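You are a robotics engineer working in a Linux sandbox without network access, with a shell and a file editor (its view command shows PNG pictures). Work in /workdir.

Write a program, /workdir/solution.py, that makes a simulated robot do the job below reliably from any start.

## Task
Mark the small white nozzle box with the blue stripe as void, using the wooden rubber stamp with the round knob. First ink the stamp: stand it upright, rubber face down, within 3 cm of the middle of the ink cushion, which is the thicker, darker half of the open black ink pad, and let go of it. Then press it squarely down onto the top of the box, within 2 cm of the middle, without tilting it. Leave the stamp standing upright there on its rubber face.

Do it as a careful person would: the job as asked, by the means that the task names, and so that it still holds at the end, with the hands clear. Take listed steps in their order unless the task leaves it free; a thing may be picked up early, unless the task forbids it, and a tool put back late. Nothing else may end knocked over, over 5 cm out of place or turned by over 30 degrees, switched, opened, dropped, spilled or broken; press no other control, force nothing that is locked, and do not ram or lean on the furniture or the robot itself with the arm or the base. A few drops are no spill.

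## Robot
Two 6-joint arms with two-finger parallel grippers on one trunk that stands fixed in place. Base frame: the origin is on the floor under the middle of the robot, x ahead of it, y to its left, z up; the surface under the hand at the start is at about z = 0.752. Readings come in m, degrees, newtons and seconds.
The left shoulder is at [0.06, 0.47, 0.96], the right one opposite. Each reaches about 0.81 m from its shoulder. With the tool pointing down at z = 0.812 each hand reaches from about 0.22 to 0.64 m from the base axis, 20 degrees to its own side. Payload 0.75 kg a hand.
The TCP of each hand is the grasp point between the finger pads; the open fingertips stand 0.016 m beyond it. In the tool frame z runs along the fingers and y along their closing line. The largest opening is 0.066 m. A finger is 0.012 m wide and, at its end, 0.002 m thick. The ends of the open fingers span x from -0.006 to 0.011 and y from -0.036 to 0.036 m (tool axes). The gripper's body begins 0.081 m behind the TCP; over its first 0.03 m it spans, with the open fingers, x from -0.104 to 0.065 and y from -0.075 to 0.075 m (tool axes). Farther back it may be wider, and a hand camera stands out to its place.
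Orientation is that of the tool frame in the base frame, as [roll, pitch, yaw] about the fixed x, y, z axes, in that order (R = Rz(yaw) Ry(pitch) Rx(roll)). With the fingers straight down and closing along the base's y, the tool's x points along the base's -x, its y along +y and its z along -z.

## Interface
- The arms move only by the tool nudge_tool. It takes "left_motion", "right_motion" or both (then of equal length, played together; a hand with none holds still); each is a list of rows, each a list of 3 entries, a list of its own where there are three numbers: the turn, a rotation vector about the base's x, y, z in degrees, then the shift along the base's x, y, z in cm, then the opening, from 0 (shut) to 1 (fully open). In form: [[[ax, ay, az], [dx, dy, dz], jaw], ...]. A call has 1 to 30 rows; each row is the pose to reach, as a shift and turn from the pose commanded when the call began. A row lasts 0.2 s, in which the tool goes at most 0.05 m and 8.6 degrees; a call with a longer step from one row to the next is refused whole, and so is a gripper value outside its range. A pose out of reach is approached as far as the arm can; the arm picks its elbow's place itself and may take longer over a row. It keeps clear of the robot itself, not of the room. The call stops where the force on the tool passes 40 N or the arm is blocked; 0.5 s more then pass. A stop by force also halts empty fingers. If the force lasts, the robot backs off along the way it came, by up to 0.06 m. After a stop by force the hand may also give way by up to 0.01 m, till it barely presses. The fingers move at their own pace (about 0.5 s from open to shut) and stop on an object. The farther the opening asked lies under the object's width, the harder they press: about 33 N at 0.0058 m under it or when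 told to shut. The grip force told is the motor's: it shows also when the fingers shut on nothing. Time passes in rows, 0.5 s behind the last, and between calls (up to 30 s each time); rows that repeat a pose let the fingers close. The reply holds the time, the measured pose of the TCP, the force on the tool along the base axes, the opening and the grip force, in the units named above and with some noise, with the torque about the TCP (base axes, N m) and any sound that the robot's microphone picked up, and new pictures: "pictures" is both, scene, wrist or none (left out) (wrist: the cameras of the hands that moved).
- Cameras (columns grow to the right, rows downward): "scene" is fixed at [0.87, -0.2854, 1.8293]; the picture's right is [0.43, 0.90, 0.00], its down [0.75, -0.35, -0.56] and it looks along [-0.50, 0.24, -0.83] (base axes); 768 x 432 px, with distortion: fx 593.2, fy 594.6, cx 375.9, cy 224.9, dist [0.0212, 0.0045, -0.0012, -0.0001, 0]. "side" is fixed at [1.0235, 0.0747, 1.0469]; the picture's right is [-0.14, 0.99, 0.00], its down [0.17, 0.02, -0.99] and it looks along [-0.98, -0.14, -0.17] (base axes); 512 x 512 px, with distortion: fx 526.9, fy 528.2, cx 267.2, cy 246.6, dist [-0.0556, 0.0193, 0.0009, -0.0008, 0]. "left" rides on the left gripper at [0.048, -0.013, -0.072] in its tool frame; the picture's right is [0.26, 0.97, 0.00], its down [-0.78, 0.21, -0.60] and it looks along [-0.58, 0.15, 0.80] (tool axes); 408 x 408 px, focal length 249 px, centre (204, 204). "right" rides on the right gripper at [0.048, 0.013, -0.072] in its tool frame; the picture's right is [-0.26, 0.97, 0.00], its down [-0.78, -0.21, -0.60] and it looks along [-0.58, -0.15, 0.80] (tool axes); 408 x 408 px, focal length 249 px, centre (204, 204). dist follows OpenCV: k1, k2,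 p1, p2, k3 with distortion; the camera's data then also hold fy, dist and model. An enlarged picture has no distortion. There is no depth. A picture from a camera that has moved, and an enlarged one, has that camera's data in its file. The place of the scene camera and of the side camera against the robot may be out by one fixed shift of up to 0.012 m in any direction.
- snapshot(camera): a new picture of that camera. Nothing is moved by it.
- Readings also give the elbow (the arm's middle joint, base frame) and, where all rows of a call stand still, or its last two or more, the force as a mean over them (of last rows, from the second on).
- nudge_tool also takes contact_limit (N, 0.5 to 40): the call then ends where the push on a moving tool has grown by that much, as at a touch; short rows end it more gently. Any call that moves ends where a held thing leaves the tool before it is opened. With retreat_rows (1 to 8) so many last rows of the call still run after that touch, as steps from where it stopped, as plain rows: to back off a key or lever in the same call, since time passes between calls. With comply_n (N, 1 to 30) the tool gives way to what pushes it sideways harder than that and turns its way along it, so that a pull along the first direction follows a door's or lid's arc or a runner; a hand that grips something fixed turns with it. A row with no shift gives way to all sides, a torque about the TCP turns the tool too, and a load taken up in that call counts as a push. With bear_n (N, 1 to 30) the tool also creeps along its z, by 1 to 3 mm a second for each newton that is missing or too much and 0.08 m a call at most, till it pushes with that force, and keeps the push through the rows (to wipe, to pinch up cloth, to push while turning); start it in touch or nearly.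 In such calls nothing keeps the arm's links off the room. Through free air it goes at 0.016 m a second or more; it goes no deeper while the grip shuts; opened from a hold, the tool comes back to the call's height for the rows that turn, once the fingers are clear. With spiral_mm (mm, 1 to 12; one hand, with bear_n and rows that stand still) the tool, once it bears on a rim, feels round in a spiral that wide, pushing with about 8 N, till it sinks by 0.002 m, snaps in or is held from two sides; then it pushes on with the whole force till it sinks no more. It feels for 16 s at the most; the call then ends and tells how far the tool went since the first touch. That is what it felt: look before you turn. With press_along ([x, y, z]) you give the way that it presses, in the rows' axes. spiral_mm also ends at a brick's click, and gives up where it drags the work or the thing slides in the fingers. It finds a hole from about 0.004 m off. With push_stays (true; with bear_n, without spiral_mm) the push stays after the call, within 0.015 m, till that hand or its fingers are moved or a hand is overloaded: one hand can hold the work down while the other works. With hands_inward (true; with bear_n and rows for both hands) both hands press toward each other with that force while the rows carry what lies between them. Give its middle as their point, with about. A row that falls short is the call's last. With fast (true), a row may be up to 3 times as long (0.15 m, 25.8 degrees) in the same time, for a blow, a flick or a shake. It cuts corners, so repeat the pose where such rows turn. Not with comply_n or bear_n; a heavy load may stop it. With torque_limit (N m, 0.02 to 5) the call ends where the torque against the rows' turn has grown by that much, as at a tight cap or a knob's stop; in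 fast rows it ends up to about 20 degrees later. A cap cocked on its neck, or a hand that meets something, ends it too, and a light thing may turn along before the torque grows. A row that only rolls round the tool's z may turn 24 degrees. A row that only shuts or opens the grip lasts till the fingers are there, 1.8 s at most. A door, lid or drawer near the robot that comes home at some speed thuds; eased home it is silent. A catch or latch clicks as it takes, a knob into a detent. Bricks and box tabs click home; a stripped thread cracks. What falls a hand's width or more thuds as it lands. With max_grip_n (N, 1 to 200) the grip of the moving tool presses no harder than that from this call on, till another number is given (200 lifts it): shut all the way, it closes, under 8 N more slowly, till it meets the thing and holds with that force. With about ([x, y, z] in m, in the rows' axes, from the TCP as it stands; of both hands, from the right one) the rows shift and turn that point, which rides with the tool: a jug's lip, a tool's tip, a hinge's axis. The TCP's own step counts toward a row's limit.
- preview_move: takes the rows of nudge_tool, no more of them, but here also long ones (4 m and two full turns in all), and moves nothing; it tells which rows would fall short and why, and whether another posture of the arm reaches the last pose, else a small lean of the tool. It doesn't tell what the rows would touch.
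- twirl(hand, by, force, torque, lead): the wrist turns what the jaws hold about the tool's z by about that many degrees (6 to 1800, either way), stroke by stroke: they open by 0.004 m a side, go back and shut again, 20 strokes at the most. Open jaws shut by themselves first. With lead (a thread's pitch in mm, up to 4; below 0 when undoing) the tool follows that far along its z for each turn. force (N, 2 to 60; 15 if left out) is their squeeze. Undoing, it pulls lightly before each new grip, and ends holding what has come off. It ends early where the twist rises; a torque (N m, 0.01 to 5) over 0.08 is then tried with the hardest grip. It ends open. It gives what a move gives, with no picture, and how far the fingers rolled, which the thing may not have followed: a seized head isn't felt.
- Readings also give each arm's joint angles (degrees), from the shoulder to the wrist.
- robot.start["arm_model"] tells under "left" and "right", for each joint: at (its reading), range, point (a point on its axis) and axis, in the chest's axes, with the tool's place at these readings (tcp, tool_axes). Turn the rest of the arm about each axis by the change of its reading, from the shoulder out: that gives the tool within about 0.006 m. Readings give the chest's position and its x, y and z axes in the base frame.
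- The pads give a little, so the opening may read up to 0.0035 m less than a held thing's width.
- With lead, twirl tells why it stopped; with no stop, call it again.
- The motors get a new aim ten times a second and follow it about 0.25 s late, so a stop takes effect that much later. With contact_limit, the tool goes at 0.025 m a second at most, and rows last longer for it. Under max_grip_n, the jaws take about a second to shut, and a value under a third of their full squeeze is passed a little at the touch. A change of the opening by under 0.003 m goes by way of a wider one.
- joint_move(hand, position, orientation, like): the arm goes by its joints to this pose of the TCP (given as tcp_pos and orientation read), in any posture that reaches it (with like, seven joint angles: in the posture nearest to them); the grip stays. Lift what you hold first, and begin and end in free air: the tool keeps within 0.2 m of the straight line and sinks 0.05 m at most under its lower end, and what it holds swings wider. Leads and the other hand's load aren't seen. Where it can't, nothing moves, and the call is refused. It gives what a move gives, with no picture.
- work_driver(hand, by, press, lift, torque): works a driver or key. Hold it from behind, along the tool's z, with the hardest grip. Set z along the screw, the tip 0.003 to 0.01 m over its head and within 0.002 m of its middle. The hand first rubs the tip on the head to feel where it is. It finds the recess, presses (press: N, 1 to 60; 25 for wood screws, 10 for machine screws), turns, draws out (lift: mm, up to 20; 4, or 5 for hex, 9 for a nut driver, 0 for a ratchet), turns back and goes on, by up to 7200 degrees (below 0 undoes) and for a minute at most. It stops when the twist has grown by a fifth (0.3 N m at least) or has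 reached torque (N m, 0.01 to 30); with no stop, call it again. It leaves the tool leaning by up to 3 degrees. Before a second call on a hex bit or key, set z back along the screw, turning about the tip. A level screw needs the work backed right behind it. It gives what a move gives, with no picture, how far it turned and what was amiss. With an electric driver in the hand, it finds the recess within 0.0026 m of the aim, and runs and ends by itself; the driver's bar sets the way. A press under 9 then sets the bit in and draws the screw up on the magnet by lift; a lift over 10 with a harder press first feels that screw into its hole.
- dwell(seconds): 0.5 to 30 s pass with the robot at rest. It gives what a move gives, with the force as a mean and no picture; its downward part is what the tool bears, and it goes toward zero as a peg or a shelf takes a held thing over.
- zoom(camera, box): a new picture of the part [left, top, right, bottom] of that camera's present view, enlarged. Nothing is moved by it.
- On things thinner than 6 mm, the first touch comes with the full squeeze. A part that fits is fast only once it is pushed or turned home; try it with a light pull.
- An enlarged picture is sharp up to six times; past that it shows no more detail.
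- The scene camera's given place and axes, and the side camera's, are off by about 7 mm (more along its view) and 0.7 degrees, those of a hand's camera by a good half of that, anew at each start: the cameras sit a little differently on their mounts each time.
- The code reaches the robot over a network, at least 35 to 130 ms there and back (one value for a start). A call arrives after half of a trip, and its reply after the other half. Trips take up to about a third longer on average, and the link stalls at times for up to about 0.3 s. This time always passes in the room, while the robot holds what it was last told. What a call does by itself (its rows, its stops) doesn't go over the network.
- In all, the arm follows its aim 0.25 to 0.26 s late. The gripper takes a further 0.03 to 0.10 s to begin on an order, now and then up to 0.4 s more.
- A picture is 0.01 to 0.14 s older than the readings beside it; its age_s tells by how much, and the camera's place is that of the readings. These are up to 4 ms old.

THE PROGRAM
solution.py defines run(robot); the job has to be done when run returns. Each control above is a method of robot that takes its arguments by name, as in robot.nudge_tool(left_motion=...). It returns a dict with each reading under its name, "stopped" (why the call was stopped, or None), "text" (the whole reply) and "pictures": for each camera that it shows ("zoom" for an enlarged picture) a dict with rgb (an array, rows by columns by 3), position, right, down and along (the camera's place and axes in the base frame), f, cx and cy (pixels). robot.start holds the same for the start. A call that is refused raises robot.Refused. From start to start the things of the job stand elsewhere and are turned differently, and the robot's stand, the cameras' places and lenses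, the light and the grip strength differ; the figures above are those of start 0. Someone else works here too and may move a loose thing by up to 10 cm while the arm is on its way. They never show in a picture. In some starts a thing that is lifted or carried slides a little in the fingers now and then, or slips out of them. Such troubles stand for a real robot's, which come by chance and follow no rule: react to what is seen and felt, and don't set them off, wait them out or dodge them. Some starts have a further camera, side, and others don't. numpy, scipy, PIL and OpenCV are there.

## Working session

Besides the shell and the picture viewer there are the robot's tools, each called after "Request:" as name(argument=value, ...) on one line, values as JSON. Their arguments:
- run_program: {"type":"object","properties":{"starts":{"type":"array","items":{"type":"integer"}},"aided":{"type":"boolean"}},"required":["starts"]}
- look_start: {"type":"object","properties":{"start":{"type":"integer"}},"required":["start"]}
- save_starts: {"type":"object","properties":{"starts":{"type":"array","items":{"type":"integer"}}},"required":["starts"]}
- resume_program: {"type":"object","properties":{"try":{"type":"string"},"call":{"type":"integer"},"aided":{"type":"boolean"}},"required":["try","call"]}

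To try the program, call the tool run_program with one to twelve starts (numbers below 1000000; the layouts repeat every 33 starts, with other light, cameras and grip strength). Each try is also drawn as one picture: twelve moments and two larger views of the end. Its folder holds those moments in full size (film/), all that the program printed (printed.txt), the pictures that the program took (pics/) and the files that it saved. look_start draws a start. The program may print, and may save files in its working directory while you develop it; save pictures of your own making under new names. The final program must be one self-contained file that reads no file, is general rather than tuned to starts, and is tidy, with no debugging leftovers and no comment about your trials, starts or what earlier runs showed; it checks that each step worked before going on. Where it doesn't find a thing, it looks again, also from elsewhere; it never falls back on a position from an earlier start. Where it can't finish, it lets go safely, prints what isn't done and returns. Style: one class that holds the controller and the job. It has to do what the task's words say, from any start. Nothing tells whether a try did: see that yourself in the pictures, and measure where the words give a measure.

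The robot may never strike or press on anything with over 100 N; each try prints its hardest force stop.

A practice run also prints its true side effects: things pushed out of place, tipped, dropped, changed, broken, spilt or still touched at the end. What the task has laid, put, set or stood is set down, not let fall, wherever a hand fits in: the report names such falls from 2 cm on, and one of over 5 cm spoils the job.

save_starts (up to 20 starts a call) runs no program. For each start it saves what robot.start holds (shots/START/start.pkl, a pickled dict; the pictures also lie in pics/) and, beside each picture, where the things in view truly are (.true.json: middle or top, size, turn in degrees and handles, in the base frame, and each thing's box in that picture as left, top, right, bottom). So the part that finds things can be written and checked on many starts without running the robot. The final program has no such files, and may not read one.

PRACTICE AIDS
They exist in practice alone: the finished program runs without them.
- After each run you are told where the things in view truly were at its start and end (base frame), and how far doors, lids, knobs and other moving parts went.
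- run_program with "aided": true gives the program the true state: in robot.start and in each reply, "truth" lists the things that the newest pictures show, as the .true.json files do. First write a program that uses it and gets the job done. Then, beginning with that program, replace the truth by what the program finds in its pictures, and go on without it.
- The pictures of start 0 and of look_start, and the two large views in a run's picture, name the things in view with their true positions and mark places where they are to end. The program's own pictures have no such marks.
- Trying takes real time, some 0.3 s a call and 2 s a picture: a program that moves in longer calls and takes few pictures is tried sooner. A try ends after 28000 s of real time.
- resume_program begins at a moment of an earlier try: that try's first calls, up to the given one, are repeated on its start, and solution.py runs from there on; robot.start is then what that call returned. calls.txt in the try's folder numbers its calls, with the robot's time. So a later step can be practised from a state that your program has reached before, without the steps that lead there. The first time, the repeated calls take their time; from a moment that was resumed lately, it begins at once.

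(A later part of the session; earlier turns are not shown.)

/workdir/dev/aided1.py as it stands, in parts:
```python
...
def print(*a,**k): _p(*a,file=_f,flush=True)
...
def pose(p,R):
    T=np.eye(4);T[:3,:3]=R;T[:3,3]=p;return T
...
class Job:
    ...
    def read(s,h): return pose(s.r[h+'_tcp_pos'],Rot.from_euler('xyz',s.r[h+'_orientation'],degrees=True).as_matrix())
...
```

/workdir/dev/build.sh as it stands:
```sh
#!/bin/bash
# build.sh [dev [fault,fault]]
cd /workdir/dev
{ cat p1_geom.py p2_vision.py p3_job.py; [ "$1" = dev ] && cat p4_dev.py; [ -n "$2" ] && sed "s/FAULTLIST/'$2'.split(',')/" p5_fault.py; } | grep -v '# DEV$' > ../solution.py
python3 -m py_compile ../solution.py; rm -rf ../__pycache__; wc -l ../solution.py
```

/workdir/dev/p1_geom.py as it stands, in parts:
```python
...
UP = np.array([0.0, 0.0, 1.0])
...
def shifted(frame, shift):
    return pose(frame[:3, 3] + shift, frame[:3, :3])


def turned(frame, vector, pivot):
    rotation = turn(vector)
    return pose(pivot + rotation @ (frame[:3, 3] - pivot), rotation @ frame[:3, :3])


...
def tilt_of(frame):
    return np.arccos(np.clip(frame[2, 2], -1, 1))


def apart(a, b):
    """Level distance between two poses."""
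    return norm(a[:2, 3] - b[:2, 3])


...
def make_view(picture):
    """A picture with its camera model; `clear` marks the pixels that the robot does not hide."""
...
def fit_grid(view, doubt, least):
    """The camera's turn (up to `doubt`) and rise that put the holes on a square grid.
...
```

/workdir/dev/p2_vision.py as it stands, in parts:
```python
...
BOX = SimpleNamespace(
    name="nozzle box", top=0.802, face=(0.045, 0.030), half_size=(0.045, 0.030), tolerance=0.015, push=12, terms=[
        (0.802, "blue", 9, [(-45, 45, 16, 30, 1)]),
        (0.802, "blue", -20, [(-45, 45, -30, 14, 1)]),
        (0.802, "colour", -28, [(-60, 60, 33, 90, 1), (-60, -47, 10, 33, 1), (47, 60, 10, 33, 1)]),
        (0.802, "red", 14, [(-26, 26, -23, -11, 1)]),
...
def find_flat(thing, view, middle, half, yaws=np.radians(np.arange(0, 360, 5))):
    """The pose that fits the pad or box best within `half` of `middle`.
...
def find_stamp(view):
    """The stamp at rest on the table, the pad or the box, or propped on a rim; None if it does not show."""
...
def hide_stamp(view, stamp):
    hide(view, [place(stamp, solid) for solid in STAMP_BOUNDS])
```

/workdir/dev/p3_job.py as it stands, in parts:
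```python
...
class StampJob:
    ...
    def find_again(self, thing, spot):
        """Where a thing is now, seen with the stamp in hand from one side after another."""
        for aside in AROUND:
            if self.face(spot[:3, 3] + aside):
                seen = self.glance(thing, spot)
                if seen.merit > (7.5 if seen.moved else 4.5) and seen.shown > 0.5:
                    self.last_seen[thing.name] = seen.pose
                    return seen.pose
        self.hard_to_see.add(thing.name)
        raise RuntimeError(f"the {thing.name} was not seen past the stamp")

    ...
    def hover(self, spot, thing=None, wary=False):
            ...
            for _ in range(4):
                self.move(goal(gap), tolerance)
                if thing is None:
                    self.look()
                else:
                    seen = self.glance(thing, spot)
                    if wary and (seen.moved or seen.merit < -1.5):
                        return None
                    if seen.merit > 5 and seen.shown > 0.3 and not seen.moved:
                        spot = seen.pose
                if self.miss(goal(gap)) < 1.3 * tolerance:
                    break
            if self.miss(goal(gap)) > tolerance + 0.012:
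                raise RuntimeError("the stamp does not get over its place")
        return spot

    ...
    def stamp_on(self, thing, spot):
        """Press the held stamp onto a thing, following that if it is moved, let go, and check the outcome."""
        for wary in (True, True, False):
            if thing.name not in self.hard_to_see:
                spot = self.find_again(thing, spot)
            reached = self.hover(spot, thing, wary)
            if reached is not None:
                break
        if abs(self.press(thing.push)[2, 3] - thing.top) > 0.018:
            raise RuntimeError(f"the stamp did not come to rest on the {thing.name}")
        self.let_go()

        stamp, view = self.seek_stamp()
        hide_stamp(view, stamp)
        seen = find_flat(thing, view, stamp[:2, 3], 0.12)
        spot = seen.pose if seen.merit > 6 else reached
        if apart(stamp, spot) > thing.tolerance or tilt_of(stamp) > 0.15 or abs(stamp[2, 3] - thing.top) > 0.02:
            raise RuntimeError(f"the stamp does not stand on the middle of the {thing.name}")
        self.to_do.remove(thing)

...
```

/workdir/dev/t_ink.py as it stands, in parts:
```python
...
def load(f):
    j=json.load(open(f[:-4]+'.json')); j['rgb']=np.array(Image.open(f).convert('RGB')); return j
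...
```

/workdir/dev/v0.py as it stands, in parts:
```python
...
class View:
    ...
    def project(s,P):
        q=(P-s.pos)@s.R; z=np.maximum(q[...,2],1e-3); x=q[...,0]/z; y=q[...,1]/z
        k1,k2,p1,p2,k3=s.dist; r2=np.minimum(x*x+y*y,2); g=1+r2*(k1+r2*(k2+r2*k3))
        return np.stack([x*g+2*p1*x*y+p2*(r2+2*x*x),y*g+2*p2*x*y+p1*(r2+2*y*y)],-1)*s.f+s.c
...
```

```bash
cd /workdir; grep -n "SEEK_FLAT nozzle" runs/037_start598735/trace.txt; awk '/SEEK_FLAT nozzle/{f=1} f' runs/037_start598735/trace.txt | cut -c1-170 | head -78
```

```text
100:SEEK_FLAT nozzle box
191:SEEK_FLAT nozzle box
SEEK_FLAT nozzle box
  #46 t112.4 r n20 d[-121,-370,93] -> [302,-416,1057] F[13,4,5] w65.9 g0 J[4,91,-29]   
  #47 zoom {'camera': 'scene', 'box': [0, 86, 768, 432]}
    view16 scene (435, 768, 3)
    find_stamp [487,-10,766] y145 t0.3 ov0.88 sh1.00 TRUE [501,-22,805] y145.0 t0 (0.6s)
    find_flat box h0.50 [402,-137,802] y-170 t0.0 m21.9 sh1.00 TRUE [416,-146,777] y-169.0 t0 (1.2s)
    find_stamp None (1.4s)
    find_flat box h0.50 [402,-137,802] y-170 t0.0 m22.0 sh1.00 TRUE [416,-146,777] y-169.0 t0 (1.3s)
  #48 t120.8 r n16 d[96,279,-92] -> [391,-142,967] F[-14,-14,-5] w65.9 g0 J[4,81,0]   
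  #49 t121.6 r n1 d[0,0,0] -> [392,-142,967] F[-15,-14,-4] w65.9 g0 J[4,81,0]   
    view17 r grid 93 err [6,-4,-5] [-3,-3,2]
    find_stamp [505,-25,765] y146 t0.4 ov0.87 sh1.00 TRUE [501,-22,805] y145.0 t0 (0.5s)
    find_flat box h0.15 [420,-149,802] y-170 t0.0 m15.9 sh1.00 TRUE [416,-146,777] y-169.0 t0 (0.3s)
SEEK_STAMP
  #50 t124.8 r n7 d[28,100,-2] -> [420,-39,962] F[-6,-8,1] w65.9 g0 J[2,60,6]   
  #51 t125.6 r n1 d[0,0,0] -> [420,-39,962] F[-5,-8,1] w65.9 g0 J[2,60,6]   
    view18 r grid 94 err [5,0,-5] [-3,-3,2]
    find_stamp [506,-25,765] y146 t0.3 ov0.89 sh1.00 TRUE [501,-22,805] y145.0 t0 (0.5s)
    best_grasp right head40 lean25 tight0 to [420,-149,802] y-170 t0.0 (0.2s)
PICK
  #52 t128.1 r n5 d[51,-11,2] -> [468,-49,963] F[-17,-17,-3] w65.9 g0 J[1,58,8]   
  #53 t129.7 r n4 d[3,-1,-43] -> [476,-47,926] F[4,4,6] w65.9 g0 J[2,50,7]   
  #54 t130.4 r n1 d[0,0,0] -> [475,-47,925] F[3,4,6] w65.9 g0 J[2,50,7]   
    view19 r grid 70 err [3,2,-4] [-3,-3,2]
    fit_stamp [505,-25,764] y145 t0.8 ov0.89 sh1.00 TRUE [501,-22,805] y145.0 t0 (0.2s)
  #55 t132.4 r n5 d[17,12,-61] -> [488,-41,858] F[-15,-16,2] w65.9 g0 J[1,45,7]   
  #56 t133.6 r n3 d[4,5,6] -> [494,-35,864] F[-12,-10,2] w65.9 g0 J[2,46,7]   
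  #57 t134.3 r n1 d[0,0,0] -> [494,-35,864] F[-10,-9,3] w65.9 g0 J[2,46,7]   
    view20 r grid 47 err [2,3,-4] [-3,-3,2]
    fit_stamp [505,-25,765] y145 t1.1 ov0.89 sh1.00 TRUE [501,-22,805] y145.0 t0 (0.1s)
  #58 t136.1 r n4 d[11,9,-36] -> [504,-28,828] F[-18,-16,4] w65.9 g0 J[2,44,7]   
  #59 t136.8 r n1 d[0,0,0] -> [505,-28,828] F[-16,-16,4] w65.9 g0 J[2,44,7]   
    view21 r grid 23 err [2,3,-4] [-3,-3,3]
    fit_stamp [505,-25,764] y145 t1.3 ov0.87 sh1.00 TRUE [501,-22,805] y145.0 t0 (0.1s)
  #60 t138.5 r n3 d[0,0,0] -> [506,-27,828] F[-12,-10,2] w27.0 g25 J[2,45,7]   {'max_grip_n': 200}
  #61 t139.2 r n1 d[0,0,0] -> [506,-27,828] F[-12,-10,2] w27.0 g25 J[2,45,7]   
    view22 r grid None err [2,3,-4] [-3,-3,3]
    fit_stamp [506,-26,765] y145 t1.2 ov0.89 sh0.90 TRUE [503,-23,805] y144.0 t0 (0.3s)
  #62 t142.2 r n9 d[0,0,91] -> [506,-28,888] F[-1,-2,-10] w27.0 g25 J[2,58,7]   
  #63 t143.7 r n5 d[1,1,32] -> [510,-26,922] F[14,14,-3] w27.0 g25 J[1,58,8]   
STAMP_ON nozzle box
FIND_AGAIN nozzle box
  #64 t148.9 r n23 d[-212,-206,-3] -> [299,-229,946] F[14,9,-3] w27.0 g25 J[35,59,-88]   
  #65 t150.2 r n4 d[-1,-3,-26] -> [298,-233,927] F[5,2,6] w27.0 g24 J[34,53,-89]   
  #66 t151.0 r n1 d[0,0,0] -> [298,-233,927] F[4,1,5] w27.0 g25 J[34,53,-89]   
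    view23 r grid None err [6,-4,-5] [-3,-3,2]
    fit_stamp [307,-239,862] y-155 t1.9 ov0.89 sh0.90 TRUE [296,-236,900] y-153.0 t1 (0.2s)
    find_flat box h0.01 [432,-152,802] y-170 t0.0 m8.9 sh0.98 TRUE [416,-146,777] y-169.0 t0 (0.1s)
    find_flat box h0.13 [435,-149,802] y-170 t0.0 m10.9 sh0.98 TRUE [416,-146,777] y-169.0 t0 (0.4s)
HOVER nozzle box
  #67 t155.2 r n13 d[126,86,-7] -> [419,-149,918] F[-13,-11,-1] w27.0 g25 J[25,49,-53]   
  #68 t156.5 r n4 d[5,3,-15] -> [426,-145,906] F[2,2,5] w27.0 g25 J[26,46,-54]   
  #69 t157.3 r n1 d[0,0,0] -> [426,-145,905] F[1,1,5] w27.0 g25 J[26,46,-54]   
    view24 r grid 27 err [-1,1,-8] [-3,-2,3]
    fit_stamp [426,-147,836] y-180 t1.9 ov0.87 sh0.90 TRUE [423,-145,879] y-179.0 t1 (0.2s)
    find_flat box h0.01 [420,-149,802] y-170 t0.0 m4.0 sh0.32 TRUE [416,-146,777] y-169.0 t0 (0.1s)
    find_flat box h0.13 [420,-149,802] y-170 t0.0 m4.0 sh0.32 TRUE [416,-146,777] y-169.0 t0 (0.4s)
  #70 t159.6 r n4 d[5,-6,-24] -> [431,-150,884] F[3,3,6] w27.0 g26 J[27,43,-56]   
  #71 t160.3 r n1 d[0,0,0] -> [431,-150,884] F[2,3,6] w27.0 g25 J[27,43,-56]   
    view25 r grid 23 err [-1,1,-7] [-3,-2,3]
    fit_stamp [431,-150,815] y180 t2.2 ov0.87 sh0.90 TRUE [427,-149,858] y-180.0 t1 (0.1s)
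    find_flat box h0.01 [420,-152,802] y-170 t0.0 m3.3 sh0.26 TRUE [416,-146,777] y-169.0 t0 (0.0s)
    find_flat box h0.13 [420,-152,802] y-170 t0.0 m3.3 sh0.26 TRUE [416,-146,777] y-169.0 t0 (0.3s)
PRESS
  #72 t164.6 r n15 d[0,0,0] -> [434,-147,866] F[-2,-1,15] w27.0 g25 J[30,38,-59]   {'bear_n': 12, 'press_along': [0, 0, -1]}
  #73 t165.4 r n1 d[0,0,0] -> [434,-147,866] F[-1,-1,16] w27.0 g25 J[30,38,-59]   
    view26 r grid 19 err [-2,1,-7] [-3,-2,4]
    fit_stamp [432,-147,798] y180 t2.7 ov0.84 sh0.90 TRUE [429,-146,841] y-180.0 t2 (0.3s)
    fit_stamp [432,-146,799] y-180 t5.5 ov0.84 sh0.89 TRUE [429,-146,841] y-180.0 t2 (0.2s)
    fit_stamp [431,-154,799] y-180 t3.1 ov0.84 sh0.90 TRUE [429,-146,841] y-180.0 t2 (0.3s)
    fit_stamp [432,-146,800] y-179 t10.0 ov0.83 sh0.87 TRUE [429,-146,841] y-180.0 t2 (0.3s)
    fit_stamp [431,-157,800] y-179 t11.4 ov0.79 sh0.92 TRUE [429,-146,841] y-180.0 t2 (0.3s)
    fit_stamp [432,-146,802] y-179 t12.6 ov0.82 sh0.87 TRUE [429,-146,841] y-180.0 t2 (0.3s)
    fit_stamp [430,-165,805] y-178 t23.4 ov0.71 sh0.93 TRUE [429,-146,841] y-180.0 t2 (0.3s)
    fit_stamp [445,-105,821] y-171 t51.6 ov0.56 sh0.60 TRUE [429,-146,841] y-180.0 t2 (0.3s)
    fit_stamp [428,-174,811] y-177 t34.5 ov0.64 sh0.93 TRUE [429,-146,841] y-180.0 t2 (0.4s)
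    fit_stamp [443,-101,830] y-163 t65.0 ov0.55 sh0.58 TRUE [429,-146,841] y-180.0 t2 (0.5s)
    fit_stamp [423,-189,825] y-172 t54.8 ov0.51 sh0.88 TRUE [429,-146,841] y-180.0 t2 (0.4s)
```

```bash
cd /workdir; awk '/SEEK_FLAT nozzle/{f=1} f' runs/037_start598735/trace.txt | cut -c1-150 | sed -n 79,91p; cat > dev/t_mine.py <<'E'
import re,glob,numpy as np
R=re.compile(r'find_flat (\w+) h([\d.]+) \[(-?\d+),(-?\d+),\d+\] y(-?\d+) t\S+ m(-?[\d.]+) sh([\d.]+)(?: TRUE \[(-?\d+),(-?\d+),)?')
A=[];H=[];C=[]
for f in sorted(glob.glob('/workdir/runs/0[1-9]*/trace.txt')):
    if int(f.split('/')[3][:3])<13: continue
    st=None;grid=None;ref={};stale=False
    for l in open(f):
        if l[0].isupper(): st=l.split()[0]
        if 'emulated stale' in l: stale=True
        if ' view' in l: grid='scene' not in l and 'grid None' not in l; scene='scene' in l
        m=R.search(l)
        if not m or scene: continue
        n,h,p,me,sh=m[1],float(m[2]),np.array([int(m[3]),int(m[4])]),float(m[6]),float(m[7])
        if st=='SEEK_FLAT' and me>7 and grid: ref[n]=p
        elif n in ref and not stale:
            d=np.linalg.norm(p-ref[n])
            if st=='FIND_AGAIN' and h<.05 and me>4.5 and sh>.5: A.append((grid,d))
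            if st=='HOVER' and h<.05: H.append((n=='box',grid,me,sh,d))
            if st=='SEEK_STAMP' and abs(h-.12)<.001: C.append((n=='box',me,sh,d))
A,H,C=map(lambda x:np.array(x,float),(A,H,C)); q=lambda d:f'n{len(d)} '+(str(np.percentile(d,[50,90,100]).round(1)) if len(d) else '')
for g in(1,0): print('find_again grid',g,q(A[A[:,0]==g,1]))
for b in(1,0):
    for g in(1,0):
        h=H[(H[:,0]==b)&(H[:,1]==g)]
        print('hover box' if b else 'hover pad','grid',g,'| taken',q(h[(h[:,2]>5)&(h[:,3]>.3),4]),'| m3-5',q(h[(h[:,2]>3)&(h[:,2]<=5)&(h[:,3]>.25),4]),'| m<3',q(h[h[:,2]<=3,4]))
    c=C[C[:,0]==b]; print(' check m>6',q(c[c[:,1]>6,3]),' m4-6',q(c[(c[:,1]>4)&(c[:,1]<=6),3]),' m<4',q(c[c[:,1]<=4,3]))
E
python3 dev/t_mine.py; cd dev; cat > t_chk.py <<'E'
import sys,glob,json,os
from p3_job import *
from PIL import Image
for d in [d for a in sys.argv[1:] for d in sorted(glob.glob(f'../runs/{a}'))]:
    f=sorted(glob.glob(d+'/pics/*.png'))[-1]; j=json.load(open(f[:-4]+'.json')); j['rgb']=np.array(Image.open(f).convert('RGB')); v=make_view(j)
    g=fit_grid(v,np.radians(9),8)
    if g: v.frame=shifted(turned(v.frame,g.turn,v.frame[:3,3]),g.rise*UP)
    s=find_stamp(v); px=project(v,s.pose[:3,3]); hide_stamp(v,s.pose); p=find_flat(BOX,v,s.pose[:2,3],.12)
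    print(d.split('_start')[1],f'{1000*apart(s.pose,p.pose):.1f} mm z {s.pose[2,3]:.3f} tilt {np.degrees(tilt_of(s.pose)):.1f} merit {p.merit:.1f} shown {p.shown:.2f} px {px.round()}',flush=True)
E
OMP_NUM_THREADS=1 python3 t_chk.py '036_*'
```

```text
LET_GO
  #74 t170.3 r n3 d[0,0,0] -> [432,-151,855] F[-1,-2,4] w65.9 g0 J[29,38,-59]   {'max_grip_n': 200}
  #75 t172.0 r n6 d[-6,-25,75] -> [424,-176,912] F[16,10,-2] w65.9 g0 J[26,47,-57]   
  #76 t173.6 r n5 d[0,0,55] -> [425,-175,961] F[0,0,-10] w65.9 g0 J[24,56,-52]   
SEEK_STAMP
  #77 t177.2 r n15 d[9,26,6] -> [434,-151,985] F[-18,-15,-8] w65.9 g0 J[2,85,2]   
  #78 t177.9 r n1 d[0,0,0] -> [434,-151,985] F[-15,-14,-7] w65.9 g0 J[2,85,2]   
    view27 r grid 93 err [6,-3,-4] [-4,-3,1]
    find_stamp [432,-150,802] y0 t0.2 ov0.86 sh1.00 TRUE [429,-146,841] y-180.0 t0 (0.9s)
    find_flat box h0.12 [417,-150,802] y-170 t0.0 m6.3 sh0.36 TRUE [416,-146,777] y-169.0 t0 (1.1s)
!! Setback: the stamp does not stand on the middle of the nozzle box
ADVANCE
LET_GO
find_again grid 1 n112 [0. 3. 6.]
find_again grid 0 n16 [ 3.   6.7 12.4]
hover box grid 1 | taken n59 [0.  3.  4.2] | m3-5 n14 [3.  3.9 4.2] | m<3 n18 [ 3.  12.1 16.2]
hover box grid 0 | taken n0  | m3-5 n0  | m<3 n3 [6.7 8.9 9.5]
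 check m>6 n49 [1.4 3.2 4.1]  m4-6 n3 [2.2 2.7 2.8]  m<4 n1 [2.8 2.8 2.8]
hover pad grid 1 | taken n29 [0.  3.  6.7] | m3-5 n0  | m<3 n37 [ 9.5 15.  19.2]
hover pad grid 0 | taken n27 [3.  4.2 6.7] | m3-5 n0  | m<3 n17 [ 4.2 13.2 17. ]
 check m>6 n72 [1.7 3.  6.7]  m4-6 n0   m<4 n0 
133704 0.0 mm z 0.802 tilt 0.2 merit 11.3 shown 0.48 px [199.  93.]
151399 3.0 mm z 0.801 tilt 0.3 merit 7.7 shown 0.46 px [186.  95.]
297253 3.0 mm z 0.803 tilt 0.3 merit 10.5 shown 0.38 px [206.  92.]
376320 3.0 mm z 0.801 tilt 0.1 merit 8.2 shown 0.42 px [167. 100.]
517590 0.0 mm z 0.802 tilt 0.3 merit 10.0 shown 0.42 px [181.  90.]
561136 0.0 mm z 0.802 tilt 0.0 merit 11.7 shown 0.47 px [206.  94.]
564406 0.0 mm z 0.801 tilt 0.5 merit 8.4 shown 0.43 px [202.  85.]
598735 27.2 mm z 0.802 tilt 0.2 merit 5.8 shown 0.30 px [223.  66.]
626616 4.2 mm z 0.801 tilt 0.2 merit 10.0 shown 0.37 px [204.  99.]
638344 3.0 mm z 0.801 tilt 0.4 merit 8.2 shown 0.40 px [190. 102.]
723857 3.0 mm z 0.802 tilt 0.2 merit 11.1 shown 0.47 px [201.  89.]
98551 0.0 mm z 0.802 tilt 0.0 merit 7.4 shown 0.43 px [188. 101.]
```

```bash
cd /workdir/dev; cp p3_job.py p3_v7.py; python3 - <<'E'
s=open('p3_job.py').read()
def rep(a,b):
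    global s
    assert s.count(a)==1,a
    s=s.replace(a,b)
rep('''        """Where a thing is now, seen with the stamp in hand from one side after another."""
''','''        """Where a thing is now, seen with the stamp in hand from one side after another.

        A view without the hole grid is too rough to correct the spot by a little.
        """
''')
rep('''                    self.last_seen[thing.name] = seen.pose
                    return seen.pose
        self.hard_to_see''','''                    if self.views[self.hand].grid or apart(seen.pose, spot) > 0.02:
                        spot = self.last_seen[thing.name] = seen.pose
                    return spot
        self.hard_to_see''')
rep("if seen.merit > 5 and seen.shown > 0.3 and not seen.moved:","if seen.merit > 3 and seen.shown > 0.25 and not seen.moved:")
rep("spot = seen.pose if seen.merit > 6 else reached","spot = seen.pose if seen.merit > (4 if apart(seen.pose, reached) < 0.035 else 6) else reached")
open('p3_job.py','w').write(s)
E
diff p3_v7.py p3_job.py; ./build.sh dev
```

```text
482c482,485
<         """Where a thing is now, seen with the stamp in hand from one side after another."""
---
>         """Where a thing is now, seen with the stamp in hand from one side after another.
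> 
>         A view without the hole grid is too rough to correct the spot by a little.
>         """
487,488c490,492
<                     self.last_seen[thing.name] = seen.pose
<                     return seen.pose
---
>                     if self.views[self.hand].grid or apart(seen.pose, spot) > 0.02:
>                         spot = self.last_seen[thing.name] = seen.pose
>                     return spot
571c575
<                     if seen.merit > 5 and seen.shown > 0.3 and not seen.moved:
---
>                     if seen.merit > 3 and seen.shown > 0.25 and not seen.moved:
629c633
<         spot = seen.pose if seen.merit > 6 else reached
---
>         spot = seen.pose if seen.merit > (4 if apart(seen.pose, reached) < 0.035 else 6) else reached
1278 ../solution.py
```

Request:
run_program(starts=[598735,517590,25], aided=true)

```text
start 598735: the program ran to its end; ended at 171 s after 73 calls; force stops 0; side effects: none; picture: runs/038_start598735/film.png
truly, at the start (base frame, m): rubber stamp middle [0.339, 0.198, 0.791], turned -90.0 degrees; ink pad top [0.499, -0.023, 0.766], turned -37.0 degrees; nozzle box middle [0.416, -0.146, 0.777], turned -169.0 degrees; probe switch middle [0.418, 0.27, 0.789], turned to -0.0 degrees (shut 0.0, open 60.0); laser height probe middle [0.474, 0.27, 0.767], turned 0.0 degrees; ink pad middle [0.521, 0.006, 0.76], turned -37.0 degrees
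truly, at the end (base frame, m): rubber stamp middle [0.418, -0.146, 0.841], turned 180.0 degrees; ink pad top [0.499, -0.023, 0.766], turned -37.0 degrees; nozzle box middle [0.416, -0.146, 0.777], turned -169.0 degrees; probe switch middle [0.418, 0.27, 0.789], turned to -0.0 degrees (shut 0.0, open 60.0); GAS key middle [0.503, 0.579, 0.812], slid to -0.0 (shut 0.0, open 0.002); CLEAR key middle [0.486, 0.601, 0.812], slid to -0.0 (shut 0.0, open 0.002); HOLD key middle [0.521, 0.556, 0.812], slid to -0.0 (shut 0.0, open 0.002); RUN key middle [0.539, 0.534, 0.812], slid to -0.0 (shut 0.0, open 0.002); pendant enabling button middle [0.555, 0.445, 0.796], slid to -0.0 (shut 0.0, open 0.003); laser height probe middle [0.474, 0.27, 0.767], turned 0.0 degrees; DEL key middle [0.526, 0.597, 0.812], slid to -0.0 (shut 0.0, open 0.002); HOME key middle [0.509, 0.619, 0.812], slid to -0.0 (shut 0.0, open 0.002); REC key middle [0.544, 0.574, 0.812], slid to -0.0 (shut 0.0, open 0.002); SPEED key middle [0.561, 0.552, 0.812], slid to -0.0 (shut 0.0, open 0.002); pendant stop button middle [0.611, 0.421, 0.836], slid to 0.0 (shut 0.0, open 0.006); Y plus key middle [0.549, 0.614, 0.812], slid to -0.0 (shut 0.0, open 0.002)
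truly, parts that move: probe switch turns from 0 (shut) to 60 (open) degrees: -0 at the start, -0 to -0 on the way, -0 at the end; GAS key slides from 0 (shut) to 2 (open) mm: -0 at the start, -0 to -0 on the way, -0 at the end; CLEAR key slides from 0 (shut) to 2 (open) mm: -0 at the start, -0 to -0 on the way, -0 at the end; HOLD key slides from 0 (shut) to 2 (open) mm: -0 at the start, -0 to -0 on the way, -0 at the end; RUN key slides from 0 (shut) to 2 (open) mm: -0 at the start, -0 to -0 on the way, -0 at the end; pendant enabling button slides from 0 (shut) to 3 (open) mm: -0 at the start, -0 to -0 on the way, -0 at the end; DEL key slides from 0 (shut) to 2 (open) mm: -0 at the start, -0 to -0 on the way, -0 at the end; HOME key slides from 0 (shut) to 2 (open) mm: -0 at the start, -0 to -0 on the way, -0 at the end
calls 73 views 28 cpu 32

start 517590: the program ran to its end; ended at 398 s after 158 calls; force stops 0; side effects: none; picture: runs/038_start517590/film.png
truly, at the start (base frame, m): rubber stamp middle [0.399, 0.079, 0.791], turned -90.0 degrees; ink pad top [0.615, -0.041, 0.766], turned 143.0 degrees; nozzle box middle [0.417, -0.201, 0.777], turned -149.0 degrees; probe switch middle [0.575, 0.22, 0.789], turned to -0.0 degrees (shut 0.0, open 60.0); ink pad middle [0.593, -0.07, 0.76], turned 143.0 degrees; laser height probe middle [0.631, 0.22, 0.767], turned 0.0 degrees; pendant stop button middle [0.561, 0.371, 0.836], slid to 0.0 (shut 0.0, open 0.006); pendant enabling button middle [0.505, 0.395, 0.796], slid to -0.0 (shut 0.0, open 0.003); clear spatter guard middle [0.667, -0.4, 0.787], turned -90.0 degrees
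truly, at the end (base frame, m): rubber stamp middle [0.42, -0.203, 0.841], turned 29.0 degrees; ink pad top [0.614, -0.042, 0.766], turned 143.0 degrees; nozzle box middle [0.417, -0.201, 0.777], turned -149.0 degrees; GAS key middle [0.453, 0.529, 0.812], slid to -0.0 (shut 0.0, open 0.002); CLEAR key middle [0.436, 0.551, 0.812], slid to -0.0 (shut 0.0, open 0.002); HOLD key middle [0.471, 0.506, 0.812], slid to -0.0 (shut 0.0, open 0.002); RUN key middle [0.489, 0.484, 0.812], slid to -0.0 (shut 0.0, open 0.002); DEL key middle [0.476, 0.547, 0.812], slid to -0.0 (shut 0.0, open 0.002); HOME key middle [0.459, 0.569, 0.812], slid to -0.0 (shut 0.0, open 0.002); REC key middle [0.494, 0.524, 0.812], slid to -0.0 (shut 0.0, open 0.002); pendant enabling button middle [0.505, 0.395, 0.796], slid to -0.0 (shut 0.0, open 0.003); SPEED key middle [0.511, 0.502, 0.812], slid to -0.0 (shut 0.0, open 0.002); pendant stop button middle [0.561, 0.371, 0.836], slid to 0.0 (shut 0.0, open 0.006); Y plus key middle [0.499, 0.564, 0.812], slid to -0.0 (shut 0.0, open 0.002); Z plus key middle [0.482, 0.587, 0.812], slid to -0.0 (shut 0.0, open 0.002); X plus key middle [0.517, 0.542, 0.812], slid to -0.0 (shut 0.0, open 0.002)
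truly, parts that move: probe switch turns from 0 (shut) to 60 (open) degrees: -0 at the start, -0 to -0 on the way, -0 at the end; pendant stop button slides from 0 (shut) to 6 (open) mm: 0 at the start, 0 to 0 on the way, 0 at the end; pendant enabling button slides from 0 (shut) to 3 (open) mm: -0 at the start, -0 to -0 on the way, -0 at the end; GAS key slides from 0 (shut) to 2 (open) mm: -0 at the start, -0 to -0 on the way, -0 at the end; CLEAR key slides from 0 (shut) to 2 (open) mm: -0 at the start, -0 to -0 on the way, -0 at the end; HOLD key slides from 0 (shut) to 2 (open) mm: -0 at the start, -0 to -0 on the way, -0 at the end; RUN key slides from 0 (shut) to 2 (open) mm: -0 at the start, -0 to -0 on the way, -0 at the end; DEL key slides from 0 (shut) to 2 (open) mm: -0 at the start, -0 to -0 on the way, -0 at the end
Setback: the stamp does not stand on the middle of the ink cushion
Setback: the right hand was stopped in row 28 (right hand): the held thing left the tool; the commanded pose is now the measured one
Setback: the stamp left the fingers
calls 158 views 55 cpu 86

start 25: the program ran to its end; ended at 158 s after 72 calls; force stops 0; side effects: none; picture: runs/038_start25/film.png
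truly, at the start (base frame, m): rubber stamp middle [0.283, 0.005, 0.791], turned -90.0 degrees; ink pad top [0.55, -0.062, 0.766], turned 115.0 degrees; nozzle box middle [0.302, -0.35, 0.777], turned -124.0 degrees; probe switch middle [0.44, 0.19, 0.789], turned to -0.0 degrees (shut 0.0, open 60.0); laser height probe middle [0.495, 0.19, 0.767], turned 0.0 degrees; ink pad middle [0.517, -0.077, 0.76], turned 115.0 degrees; clear spatter guard middle [0.667, -0.4, 0.787], turned -90.0 degrees; pendant stop button middle [0.56, 0.371, 0.836], slid to 0.0 (shut 0.0, open 0.006); pendant enabling button middle [0.505, 0.395, 0.796], slid to -0.0 (shut 0.0, open 0.003)
truly, at the end (base frame, m): rubber stamp middle [0.301, -0.353, 0.841], turned -124.0 degrees; ink pad top [0.55, -0.061, 0.766], turned 115.0 degrees; nozzle box middle [0.302, -0.35, 0.777], turned -124.0 degrees; GAS key middle [0.453, 0.529, 0.812], slid to -0.0 (shut 0.0, open 0.002); CLEAR key middle [0.436, 0.551, 0.812], slid to -0.0 (shut 0.0, open 0.002); HOLD key middle [0.471, 0.506, 0.812], slid to -0.0 (shut 0.0, open 0.002); RUN key middle [0.488, 0.484, 0.812], slid to -0.0 (shut 0.0, open 0.002); DEL key middle [0.476, 0.547, 0.812], slid to -0.0 (shut 0.0, open 0.002); HOME key middle [0.459, 0.569, 0.812], slid to -0.0 (shut 0.0, open 0.002); REC key middle [0.494, 0.524, 0.812], slid to -0.0 (shut 0.0, open 0.002); pendant enabling button middle [0.505, 0.395, 0.796], slid to -0.0 (shut 0.0, open 0.003); SPEED key middle [0.511, 0.502, 0.812], slid to -0.0 (shut 0.0, open 0.002); pendant stop button middle [0.56, 0.371, 0.836], slid to 0.0 (shut 0.0, open 0.006); Y plus key middle [0.499, 0.565, 0.812], slid to -0.0 (shut 0.0, open 0.002); Z plus key middle [0.481, 0.587, 0.812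], slid to -0.0 (shut 0.0, open 0.002); X plus key middle [0.517, 0.542, 0.812], slid to -0.0 (shut 0.0, open 0.002)
truly, parts that move: probe switch turns from 0 (shut) to 60 (open) degrees: -0 at the start, -0 to -0 on the way, -0 at the end; pendant stop button slides from 0 (shut) to 6 (open) mm: 0 at the start, 0 to 0 on the way, 0 at the end; pendant enabling button slides from 0 (shut) to 3 (open) mm: -0 at the start, -0 to -0 on the way, -0 at the end; GAS key slides from 0 (shut) to 2 (open) mm: -0 at the start, -0 to -0 on the way, -0 at the end; CLEAR key slides from 0 (shut) to 2 (open) mm: -0 at the start, -0 to -0 on the way, -0 at the end; HOLD key slides from 0 (shut) to 2 (open) mm: -0 at the start, -0 to -0 on the way, -0 at the end; RUN key slides from 0 (shut) to 2 (open) mm: -0 at the start, -0 to -0 on the way, -0 at the end; DEL key slides from 0 (shut) to 2 (open) mm: -0 at the start, -0 to -0 on the way, -0 at the end
calls 72 views 28 cpu 29
```

```bash
cd /workdir; f=runs/038_start517590/trace.txt; grep -n "^[A-Z!]" $f | cut -c1-40 | tr '\n' ';' | cut -c1-900; echo; awk '/^STAMP_ON/{f=1} f{print} /^!! Setback: the stamp does not stand/{exit}' $f | grep -v "h0.13" | cut -c1-135 | awk '!(/fit_stamp/&&p~/fit_stamp/){print} {p=$0}' | head -60
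```

```text
7:ADVANCE;8:SEEK_FLAT ink cushion;20:SEEK_STAMP;31:RELAY;32:FREE_SPOTS;56:PICK;77:STAMP_ON ink cushion;78:FIND_AGAIN ink cushion;96:HOVER ink cushion;111:PRESS;116:LET_GO;121:SEEK_STAMP;131:!! Setback: the stamp does not stand;132:ADVANCE;133:LET_GO;134:SEEK_FLAT ink cushion;141:SEEK_STAMP;149:RELAY;150:FREE_SPOTS;175:PICK;191:SWING_UPRIGHT;193:!! Setback: the right hand was stopp;194:ADVANCE;195:SET_DOWN;196:HOVER;198:!! Setback: the stamp left the finge;199:ADVANCE;200:LET_GO;203:SEEK_FLAT ink cushion;209:SEEK_STAMP;215:RELAY;216:FREE_SPOTS;241:PICK;273:STAMP_ON ink cushion;274:FIND_AGAIN ink cushion;282:HOVER ink cushion;296:PRESS;301:LET_GO;306:SEEK_STAMP;312:ADVANCE;313:LET_GO;314:SEEK_FLAT nozzle box;328:SEEK_STAMP;334:PICK;356:STAMP_ON nozzle box;357:FIND_AGAIN nozzle box;414:HOVER nozzle box;436:PRESS;441:LET_GO;446:SEEK_STAMP;452:LET_GO;454:!! calls 158 views 55 cpu 86;

STAMP_ON ink cushion
FIND_AGAIN ink cushion
  #28 t76.5 r n22 d[-50,-285,-3] -> [367,-204,938] F[7,14,-6] w26.0 g30 J[-68,50,111]   
  #29 t77.9 r n4 d[-2,-4,-24] -> [364,-211,929] F[-1,4,7] w26.1 g30 J[-70,49,115]   
  #30 t78.7 r n1 d[0,0,0] -> [364,-211,928] F[-1,3,7] w26.1 g30 J[-70,49,115]   
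    view13 r grid 49 err [-11,10,0] [1,1,1]
    fit_stamp [349,-200,869] y67 t1.4 ov0.73 sh0.92 TRUE [351,-202,907] y-113.0 t2 (0.4s)
    find_flat ion h0.01 [612,-41,766] y140 t0.0 m13.3 sh1.00 TRUE [615,-41,766] y143.0 tNone (0.1s)
HOVER ink cushion
  #31 t88.9 r n23 d[260,162,-13] -> [621,-49,904] F[-24,-17,0] w26.1 g30 J[-3,28,0]   
  #32 t90.5 r n5 d[3,0,-43] -> [627,-48,865] F[5,4,5] w26.1 g30 J[-3,20,1]   
  #33 t91.3 r n1 d[0,0,0] -> [627,-48,865] F[4,2,5] w26.0 g30 J[-3,20,1]   
    view14 r grid 23 err [-9,6,4] [1,-1,0]
    fit_stamp [618,-47,810] y107 t3.4 ov0.90 sh0.91 TRUE [619,-47,850] y-72.0 t3 (0.1s)
    find_flat ion h0.01 [624,-53,766] y145 t0.0 m0.1 sh0.00 TRUE [615,-41,766] y143.0 tNone (0.1s)
  #34 t93.6 r n5 d[-5,3,-31] -> [619,-47,828] F[-17,-12,4] w26.1 g30 J[3,20,-4]   
  #35 t94.8 r n3 d[3,1,5] -> [622,-47,833] F[-13,-10,4] w26.0 g30 J[3,21,-5]   
  #36 t95.6 r n1 d[0,0,0] -> [622,-46,833] F[-12,-10,4] w26.0 g30 J[3,21,-5]   
    view15 r grid None err [-9,6,4] [1,-1,0]
    fit_stamp [611,-45,777] y109 t1.5 ov0.90 sh0.91 TRUE [614,-46,817] y-71.0 t1 (0.2s)
    find_flat ion h0.01 [612,-38,766] y145 t0.0 m2.8 sh0.07 TRUE [615,-41,766] y143.0 tNone (0.1s)
PRESS
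  #37 t100.0 r n15 d[0,0,0] -> [626,-44,820] F[-14,-10,10] w26.0 g30 J[4,17,-5]   {'bear_n': 6, 'press_along': [0, 0, -1]}
  #38 t100.8 r n1 d[0,0,0] -> [626,-44,820] F[-12,-10,10] w26.0 g29 J[4,17,-5]   
    view16 r grid None err [-9,6,4] [1,-1,0]
    fit_stamp [614,-43,765] y109 t1.0 ov0.89 sh0.92 TRUE [617,-44,805] y-71.0 t0 (0.2s)
LET_GO
  #39 t103.3 r n3 d[0,0,0] -> [626,-44,820] F[-5,-4,0] w65.9 g0 J[5,17,-6]   {'max_grip_n': 200}
  #40 t105.2 r n6 d[-43,-33,45] -> [578,-81,827] F[19,13,-8] w65.9 g0 J[7,12,-8]   
  #41 t106.6 r n4 d[6,3,37] -> [583,-78,858] F[2,1,-7] w65.9 g0 J[6,11,-7]   
  #42 t108.6 r n7 d[0,0,97] -> [587,-76,955] F[-2,-1,-10] w65.9 g0 J[3,25,-4]   
SEEK_STAMP
  #43 t110.6 r n7 d[-84,30,1] -> [506,-48,968] F[-2,-3,-6] w65.9 g0 J[-5,55,9]   
  #44 t111.4 r n1 d[0,0,0] -> [506,-48,969] F[-2,-3,-6] w65.9 g0 J[-5,55,9]   
    view17 r grid 73 err [-6,5,1] [1,-1,0]
    find_stamp [595,-48,785] y119 t107.1 ov0.85 sh0.61 TRUE [566,-67,776] y-60.0 t104 (2.3s)
  #45 t115.8 r n5 d[15,-25,-10] -> [519,-71,978] F[-24,-21,-8] w65.9 g0 J[-1,74,4]   
  #46 t116.6 r n1 d[0,0,0] -> [519,-71,978] F[-23,-20,-8] w65.9 g0 J[-1,74,4]   
    view18 r grid 63 err [-7,5,0] [1,-2,0]
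    find_stamp [593,-48,782] y109 t91.6 ov0.85 sh0.99 TRUE [566,-67,776] y-60.0 t104 (1.3s)
    find_flat ion h0.12 [611,-42,766] y145 t0.0 m20.7 sh0.56 TRUE [615,-41,766] y143.0 tNone (0.7s)
!! Setback: the stamp does not stand on the middle of the ink cushion
```

```bash
cd /workdir; sed -n 36,41p runs/038_start517590/calls.txt; sed -n 56,76p runs/038_start517590/trace.txt | grep -v "^    fit\|view" | cut -c1-120; grep best_grasp runs/038_start517590/trace.txt | head -4; cat > solution.py <<'E'
import numpy as np
def show(tag,r):
    t=[t for t in r.get('truth',[]) if t['name']=='rubber stamp']
    print(tag,r['right_tcp_pos'],r['right_orientation'],r['right_gripper_width'],r['right_ft_force'],t and (t[0]['centre'],t[0].get('tilt')))
def run(robot):
    show('start',robot.start)
    show('open',robot.nudge_tool(right_motion=[[[0,0,0],[0,0,0],1.0]]*3,max_grip_n=200,pictures='both'))
    d=np.array([-4.3,-3.3,4.5]); sh=[s/2+(1-np.cos(np.pi*s))/4 for s in np.linspace(0,1,5)[1:]]+[1,1]
    show('back',robot.nudge_tool(right_motion=[[[0,0,0],(d*s).tolist(),1.0] for s in sh],pictures='both'))
E
```

```text
36 95.6 s nudge_tool
37 100.0 s nudge_tool
38 100.8 s nudge_tool
39 103.3 s nudge_tool
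40 105.2 s nudge_tool
41 106.6 s nudge_tool
PICK
  #16 t55.5 r n20 d[22,58,5] -> [336,52,945] F[7,20,-3] w65.9 g0 J[-50,53,78]   
  #17 t57.1 r n5 d[0,-3,-61] -> [335,49,906] F[0,3,6] w65.9 g0 J[-58,46,90]   
  #18 t58.3 r n3 d[1,-1,-22] -> [335,48,882] F[-2,-4,4] w65.9 g0 J[-58,46,90]   
  #19 t59.1 r n1 d[0,0,0] -> [335,48,882] F[-2,-4,4] w65.9 g0 J[-58,46,90]   
  #20 t61.2 r n5 d[50,14,-44] -> [384,56,837] F[-5,-10,5] w65.9 g0 J[-61,43,92]   
  #21 t62.0 r n1 d[0,0,0] -> [384,57,837] F[-6,-9,4] w65.9 g0 J[-61,43,92]   
  #22 t63.6 r n4 d[29,16,-25] -> [414,73,809] F[-9,-22,6] w65.9 g0 J[-59,42,88]   
  #23 t64.5 r n1 d[0,0,0] -> [414,73,809] F[-9,-21,5] w65.9 g0 J[-59,42,88]   
  #24 t66.2 r n3 d[0,0,0] -> [414,73,809] F[-4,-12,5] w26.1 g30 J[-59,42,88]   {'max_grip_n': 200}
  #25 t67.0 r n1 d[0,0,0] -> [414,73,809] F[-5,-11,4] w26.1 g30 J[-59,42,88]   
  #26 t69.9 r n10 d[0,0,105] -> [412,71,882] F[-1,-2,-9] w26.1 g30 J[-49,50,74]   
  #27 t71.5 r n5 d[2,2,32] -> [415,76,918] F[6,18,-6] w26.1 g30 J[-49,50,73]   
    best_grasp right head20 lean49 tight0 to [612,-41,766] y145 t0.0 (0.3s)
    best_grasp left head-10 lean10 tight0 to [320,19,752] y-0 t0.0 (0.3s)
    best_grasp right head80 lean43 tight0 to [612,-41,766] y145 t0.0 (0.5s)
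    best_grasp left head-0 lean18 tight0 to [320,-31,752] y-0 t0.0 (0.4s)
```

Request:
resume_program(try="038_start517590", call=38, aided=true)

```text
start 517590: the program ran to its end; ended at 105 s after 2 calls; force stops 0; side effects: stamp tipped; stamp was not pressed home; picture: runs/039_start517590/film.png
truly, at the start (base frame, m): rubber stamp middle [0.399, 0.079, 0.791], turned -90.0 degrees; ink pad top [0.615, -0.041, 0.766], turned 143.0 degrees; nozzle box middle [0.417, -0.201, 0.777], turned -149.0 degrees; probe switch middle [0.575, 0.22, 0.789], turned to -0.0 degrees (shut 0.0, open 60.0); ink pad middle [0.593, -0.07, 0.76], turned 143.0 degrees; laser height probe middle [0.631, 0.22, 0.767], turned 0.0 degrees; pendant stop button middle [0.561, 0.371, 0.836], slid to 0.0 (shut 0.0, open 0.006); pendant enabling button middle [0.505, 0.395, 0.796], slid to -0.0 (shut 0.0, open 0.003); clear spatter guard middle [0.667, -0.4, 0.787], turned -90.0 degrees
truly, at the end (base frame, m): rubber stamp middle [0.559, -0.069, 0.777], turned -61.0 degrees; ink pad top [0.615, -0.041, 0.766], turned 143.0 degrees; nozzle box middle [0.417, -0.201, 0.777], turned -149.0 degrees; ink pad middle [0.593, -0.07, 0.76], turned 143.0 degrees; probe switch middle [0.575, 0.22, 0.789], turned to -0.0 degrees (shut 0.0, open 60.0); vise jaw middle [0.87, -0.025, 0.822], slid to 0.0 (shut -0.07, open 0.036); machine vise middle [0.87, -0.019, 0.798], turned -90.0 degrees; laser height probe middle [0.631, 0.22, 0.767], turned 0.0 degrees; GAS key middle [0.453, 0.529, 0.812], slid to -0.0 (shut 0.0, open 0.002); CLEAR key middle [0.436, 0.551, 0.812], slid to -0.0 (shut 0.0, open 0.002); HOLD key middle [0.471, 0.506, 0.812], slid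 to -0.0 (shut 0.0, open 0.002); RUN key middle [0.489, 0.484, 0.812], slid to -0.0 (shut 0.0, open 0.002); vise screw middle [0.87, -0.203, 0.821], turned to 0.0 degrees (shut 0.0, open 360.0); DEL key middle [0.476, 0.547, 0.812], slid to -0.0 (shut 0.0, open 0.002); HOME key middle [0.459, 0.569, 0.812], slid to -0.0 (shut 0.0, open 0.002); REC key middle [0.494, 0.524, 0.812], slid to -0.0 (shut 0.0, open 0.002)
truly, parts that move: probe switch turns from 0 (shut) to 60 (open) degrees: -0 at the start, -0 to -0 on the way, -0 at the end; pendant stop button slides from 0 (shut) to 6 (open) mm: 0 at the start, 0 to 0 on the way, 0 at the end; pendant enabling button slides from 0 (shut) to 3 (open) mm: -0 at the start, -0 to -0 on the way, -0 at the end; GAS key slides from 0 (shut) to 2 (open) mm: -0 at the start, -0 to -0 on the way, -0 at the end; CLEAR key slides from 0 (shut) to 2 (open) mm: -0 at the start, -0 to -0 on the way, -0 at the end; HOLD key slides from 0 (shut) to 2 (open) mm: -0 at the start, -0 to -0 on the way, -0 at the end; RUN key slides from 0 (shut) to 2 (open) mm: -0 at the start, -0 to -0 on the way, -0 at the end; DEL key slides from 0 (shut) to 2 (open) mm: -0 at the start, -0 to -0 on the way, -0 at the end
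start [0.6261, -0.0445, 0.8203] [-179.9, 49.0, -141.6] 0.0264 [-13.0, -10.0, 10.8] ([0.617, -0.044, 0.805], 0)
open [0.6262, -0.0445, 0.82] [-179.8, 48.9, -141.4] 0.0659 [-4.7, -4.1, 0.2] ([0.618, -0.044, 0.805], 0)
back [0.5783, -0.0812, 0.8273] [-179.5, 45.6, -141.1] 0.0659 [18.7, 14.5, -7.2] ([0.559, -0.069, 0.777], 105)
```

```bash
cd /workdir; cat > solution.py <<'E'
import numpy as np
def show(tag,r):
    t=[t for t in r.get('truth',[]) if t['name']=='rubber stamp']
    print(tag,r['right_tcp_pos'],r['right_orientation'][1],t and (t[0]['centre'],t[0].get('tilt')))
def run(robot):
    show('open',robot.nudge_tool(right_motion=[[[0,0,0],[0,0,0],1.0]]*3,max_grip_n=200,pictures='wrist'))
    d=np.array([-4.3,-3.3,4.5])
    for i in range(5): show('back',robot.nudge_tool(right_motion=[[[0,0,0],(d/5).tolist(),1.0]],pictures='wrist'))
E
```

```text
(no output)
```

Request:
resume_program(try="038_start517590", call=38, aided=true)

```text
start 517590: the program ran to its end; ended at 107 s after 6 calls; force stops 0; side effects: stamp tipped; picture: runs/040_start517590/film.png
truly, at the start (base frame, m): rubber stamp middle [0.399, 0.079, 0.791], turned -90.0 degrees; ink pad top [0.615, -0.041, 0.766], turned 143.0 degrees; nozzle box middle [0.417, -0.201, 0.777], turned -149.0 degrees; probe switch middle [0.575, 0.22, 0.789], turned to -0.0 degrees (shut 0.0, open 60.0); ink pad middle [0.593, -0.07, 0.76], turned 143.0 degrees; laser height probe middle [0.631, 0.22, 0.767], turned 0.0 degrees; pendant stop button middle [0.561, 0.371, 0.836], slid to 0.0 (shut 0.0, open 0.006); pendant enabling button middle [0.505, 0.395, 0.796], slid to -0.0 (shut 0.0, open 0.003); clear spatter guard middle [0.667, -0.4, 0.787], turned -90.0 degrees
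truly, at the end (base frame, m): rubber stamp middle [0.572, -0.058, 0.776], turned -87.0 degrees; ink pad top [0.615, -0.041, 0.766], turned 143.0 degrees; nozzle box middle [0.417, -0.201, 0.777], turned -149.0 degrees; ink pad middle [0.593, -0.07, 0.76], turned 143.0 degrees; vise jaw middle [0.87, -0.025, 0.822], slid to 0.0 (shut -0.07, open 0.036); probe switch middle [0.575, 0.22, 0.789], turned to -0.0 degrees (shut 0.0, open 60.0); machine vise middle [0.87, -0.019, 0.798], turned -90.0 degrees; laser height probe middle [0.631, 0.22, 0.767], turned 0.0 degrees; GAS key middle [0.453, 0.529, 0.812], slid to -0.0 (shut 0.0, open 0.002); CLEAR key middle [0.436, 0.551, 0.812], slid to -0.0 (shut 0.0, open 0.002); HOLD key middle [0.471, 0.506, 0.812], slid to -0.0 (shut 0.0, open 0.002); RUN key middle [0.489, 0.484, 0.812], slid to -0.0 (shut 0.0, open 0.002); vise screw middle [0.87, -0.203, 0.821], turned to 0.0 degrees (shut 0.0, open 360.0); DEL key middle [0.476, 0.547, 0.812], slid to -0.0 (shut 0.0, open 0.002); HOME key middle [0.459, 0.569, 0.812], slid to -0.0 (shut 0.0, open 0.002); REC key middle [0.494, 0.524, 0.812], slid to -0.0 (shut 0.0, open 0.002)
truly, parts that move: probe switch turns from 0 (shut) to 60 (open) degrees: -0 at the start, -0 to -0 on the way, -0 at the end; pendant stop button slides from 0 (shut) to 6 (open) mm: 0 at the start, 0 to 0 on the way, 0 at the end; pendant enabling button slides from 0 (shut) to 3 (open) mm: -0 at the start, -0 to -0 on the way, -0 at the end; vise jaw slides from -70 (shut) to 36 (open) mm: 0 at the start, 0 to 0 on the way, 0 at the end; vise screw turns from 0 (shut) to 360 (open) degrees: 0 at the start, 0 to 0 on the way, 0 at the end; GAS key slides from 0 (shut) to 2 (open) mm: -0 at the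 start, -0 to -0 on the way, -0 at the end; CLEAR key slides from 0 (shut) to 2 (open) mm: -0 at the start, -0 to -0 on the way, -0 at the end; HOLD key slides from 0 (shut) to 2 (open) mm: -0 at the start, -0 to -0 on the way, -0 at the end
open [0.6262, -0.0445, 0.82] 48.9 ([0.618, -0.044, 0.805], 0)
back [0.6131, -0.055, 0.796] 46.5 ([0.615, -0.044, 0.806], 4)
back [0.6034, -0.0623, 0.7957] 45.5 ([0.572, -0.058, 0.777], 104)
back [0.5949, -0.0682, 0.8076] 45.5 ([0.572, -0.058, 0.776], 104)
back [0.5868, -0.0743, 0.8176] 45.5 ([0.572, -0.058, 0.776], 104)
back [0.5793, -0.0805, 0.829] 45.5 ([0.572, -0.058, 0.776], 104)
```

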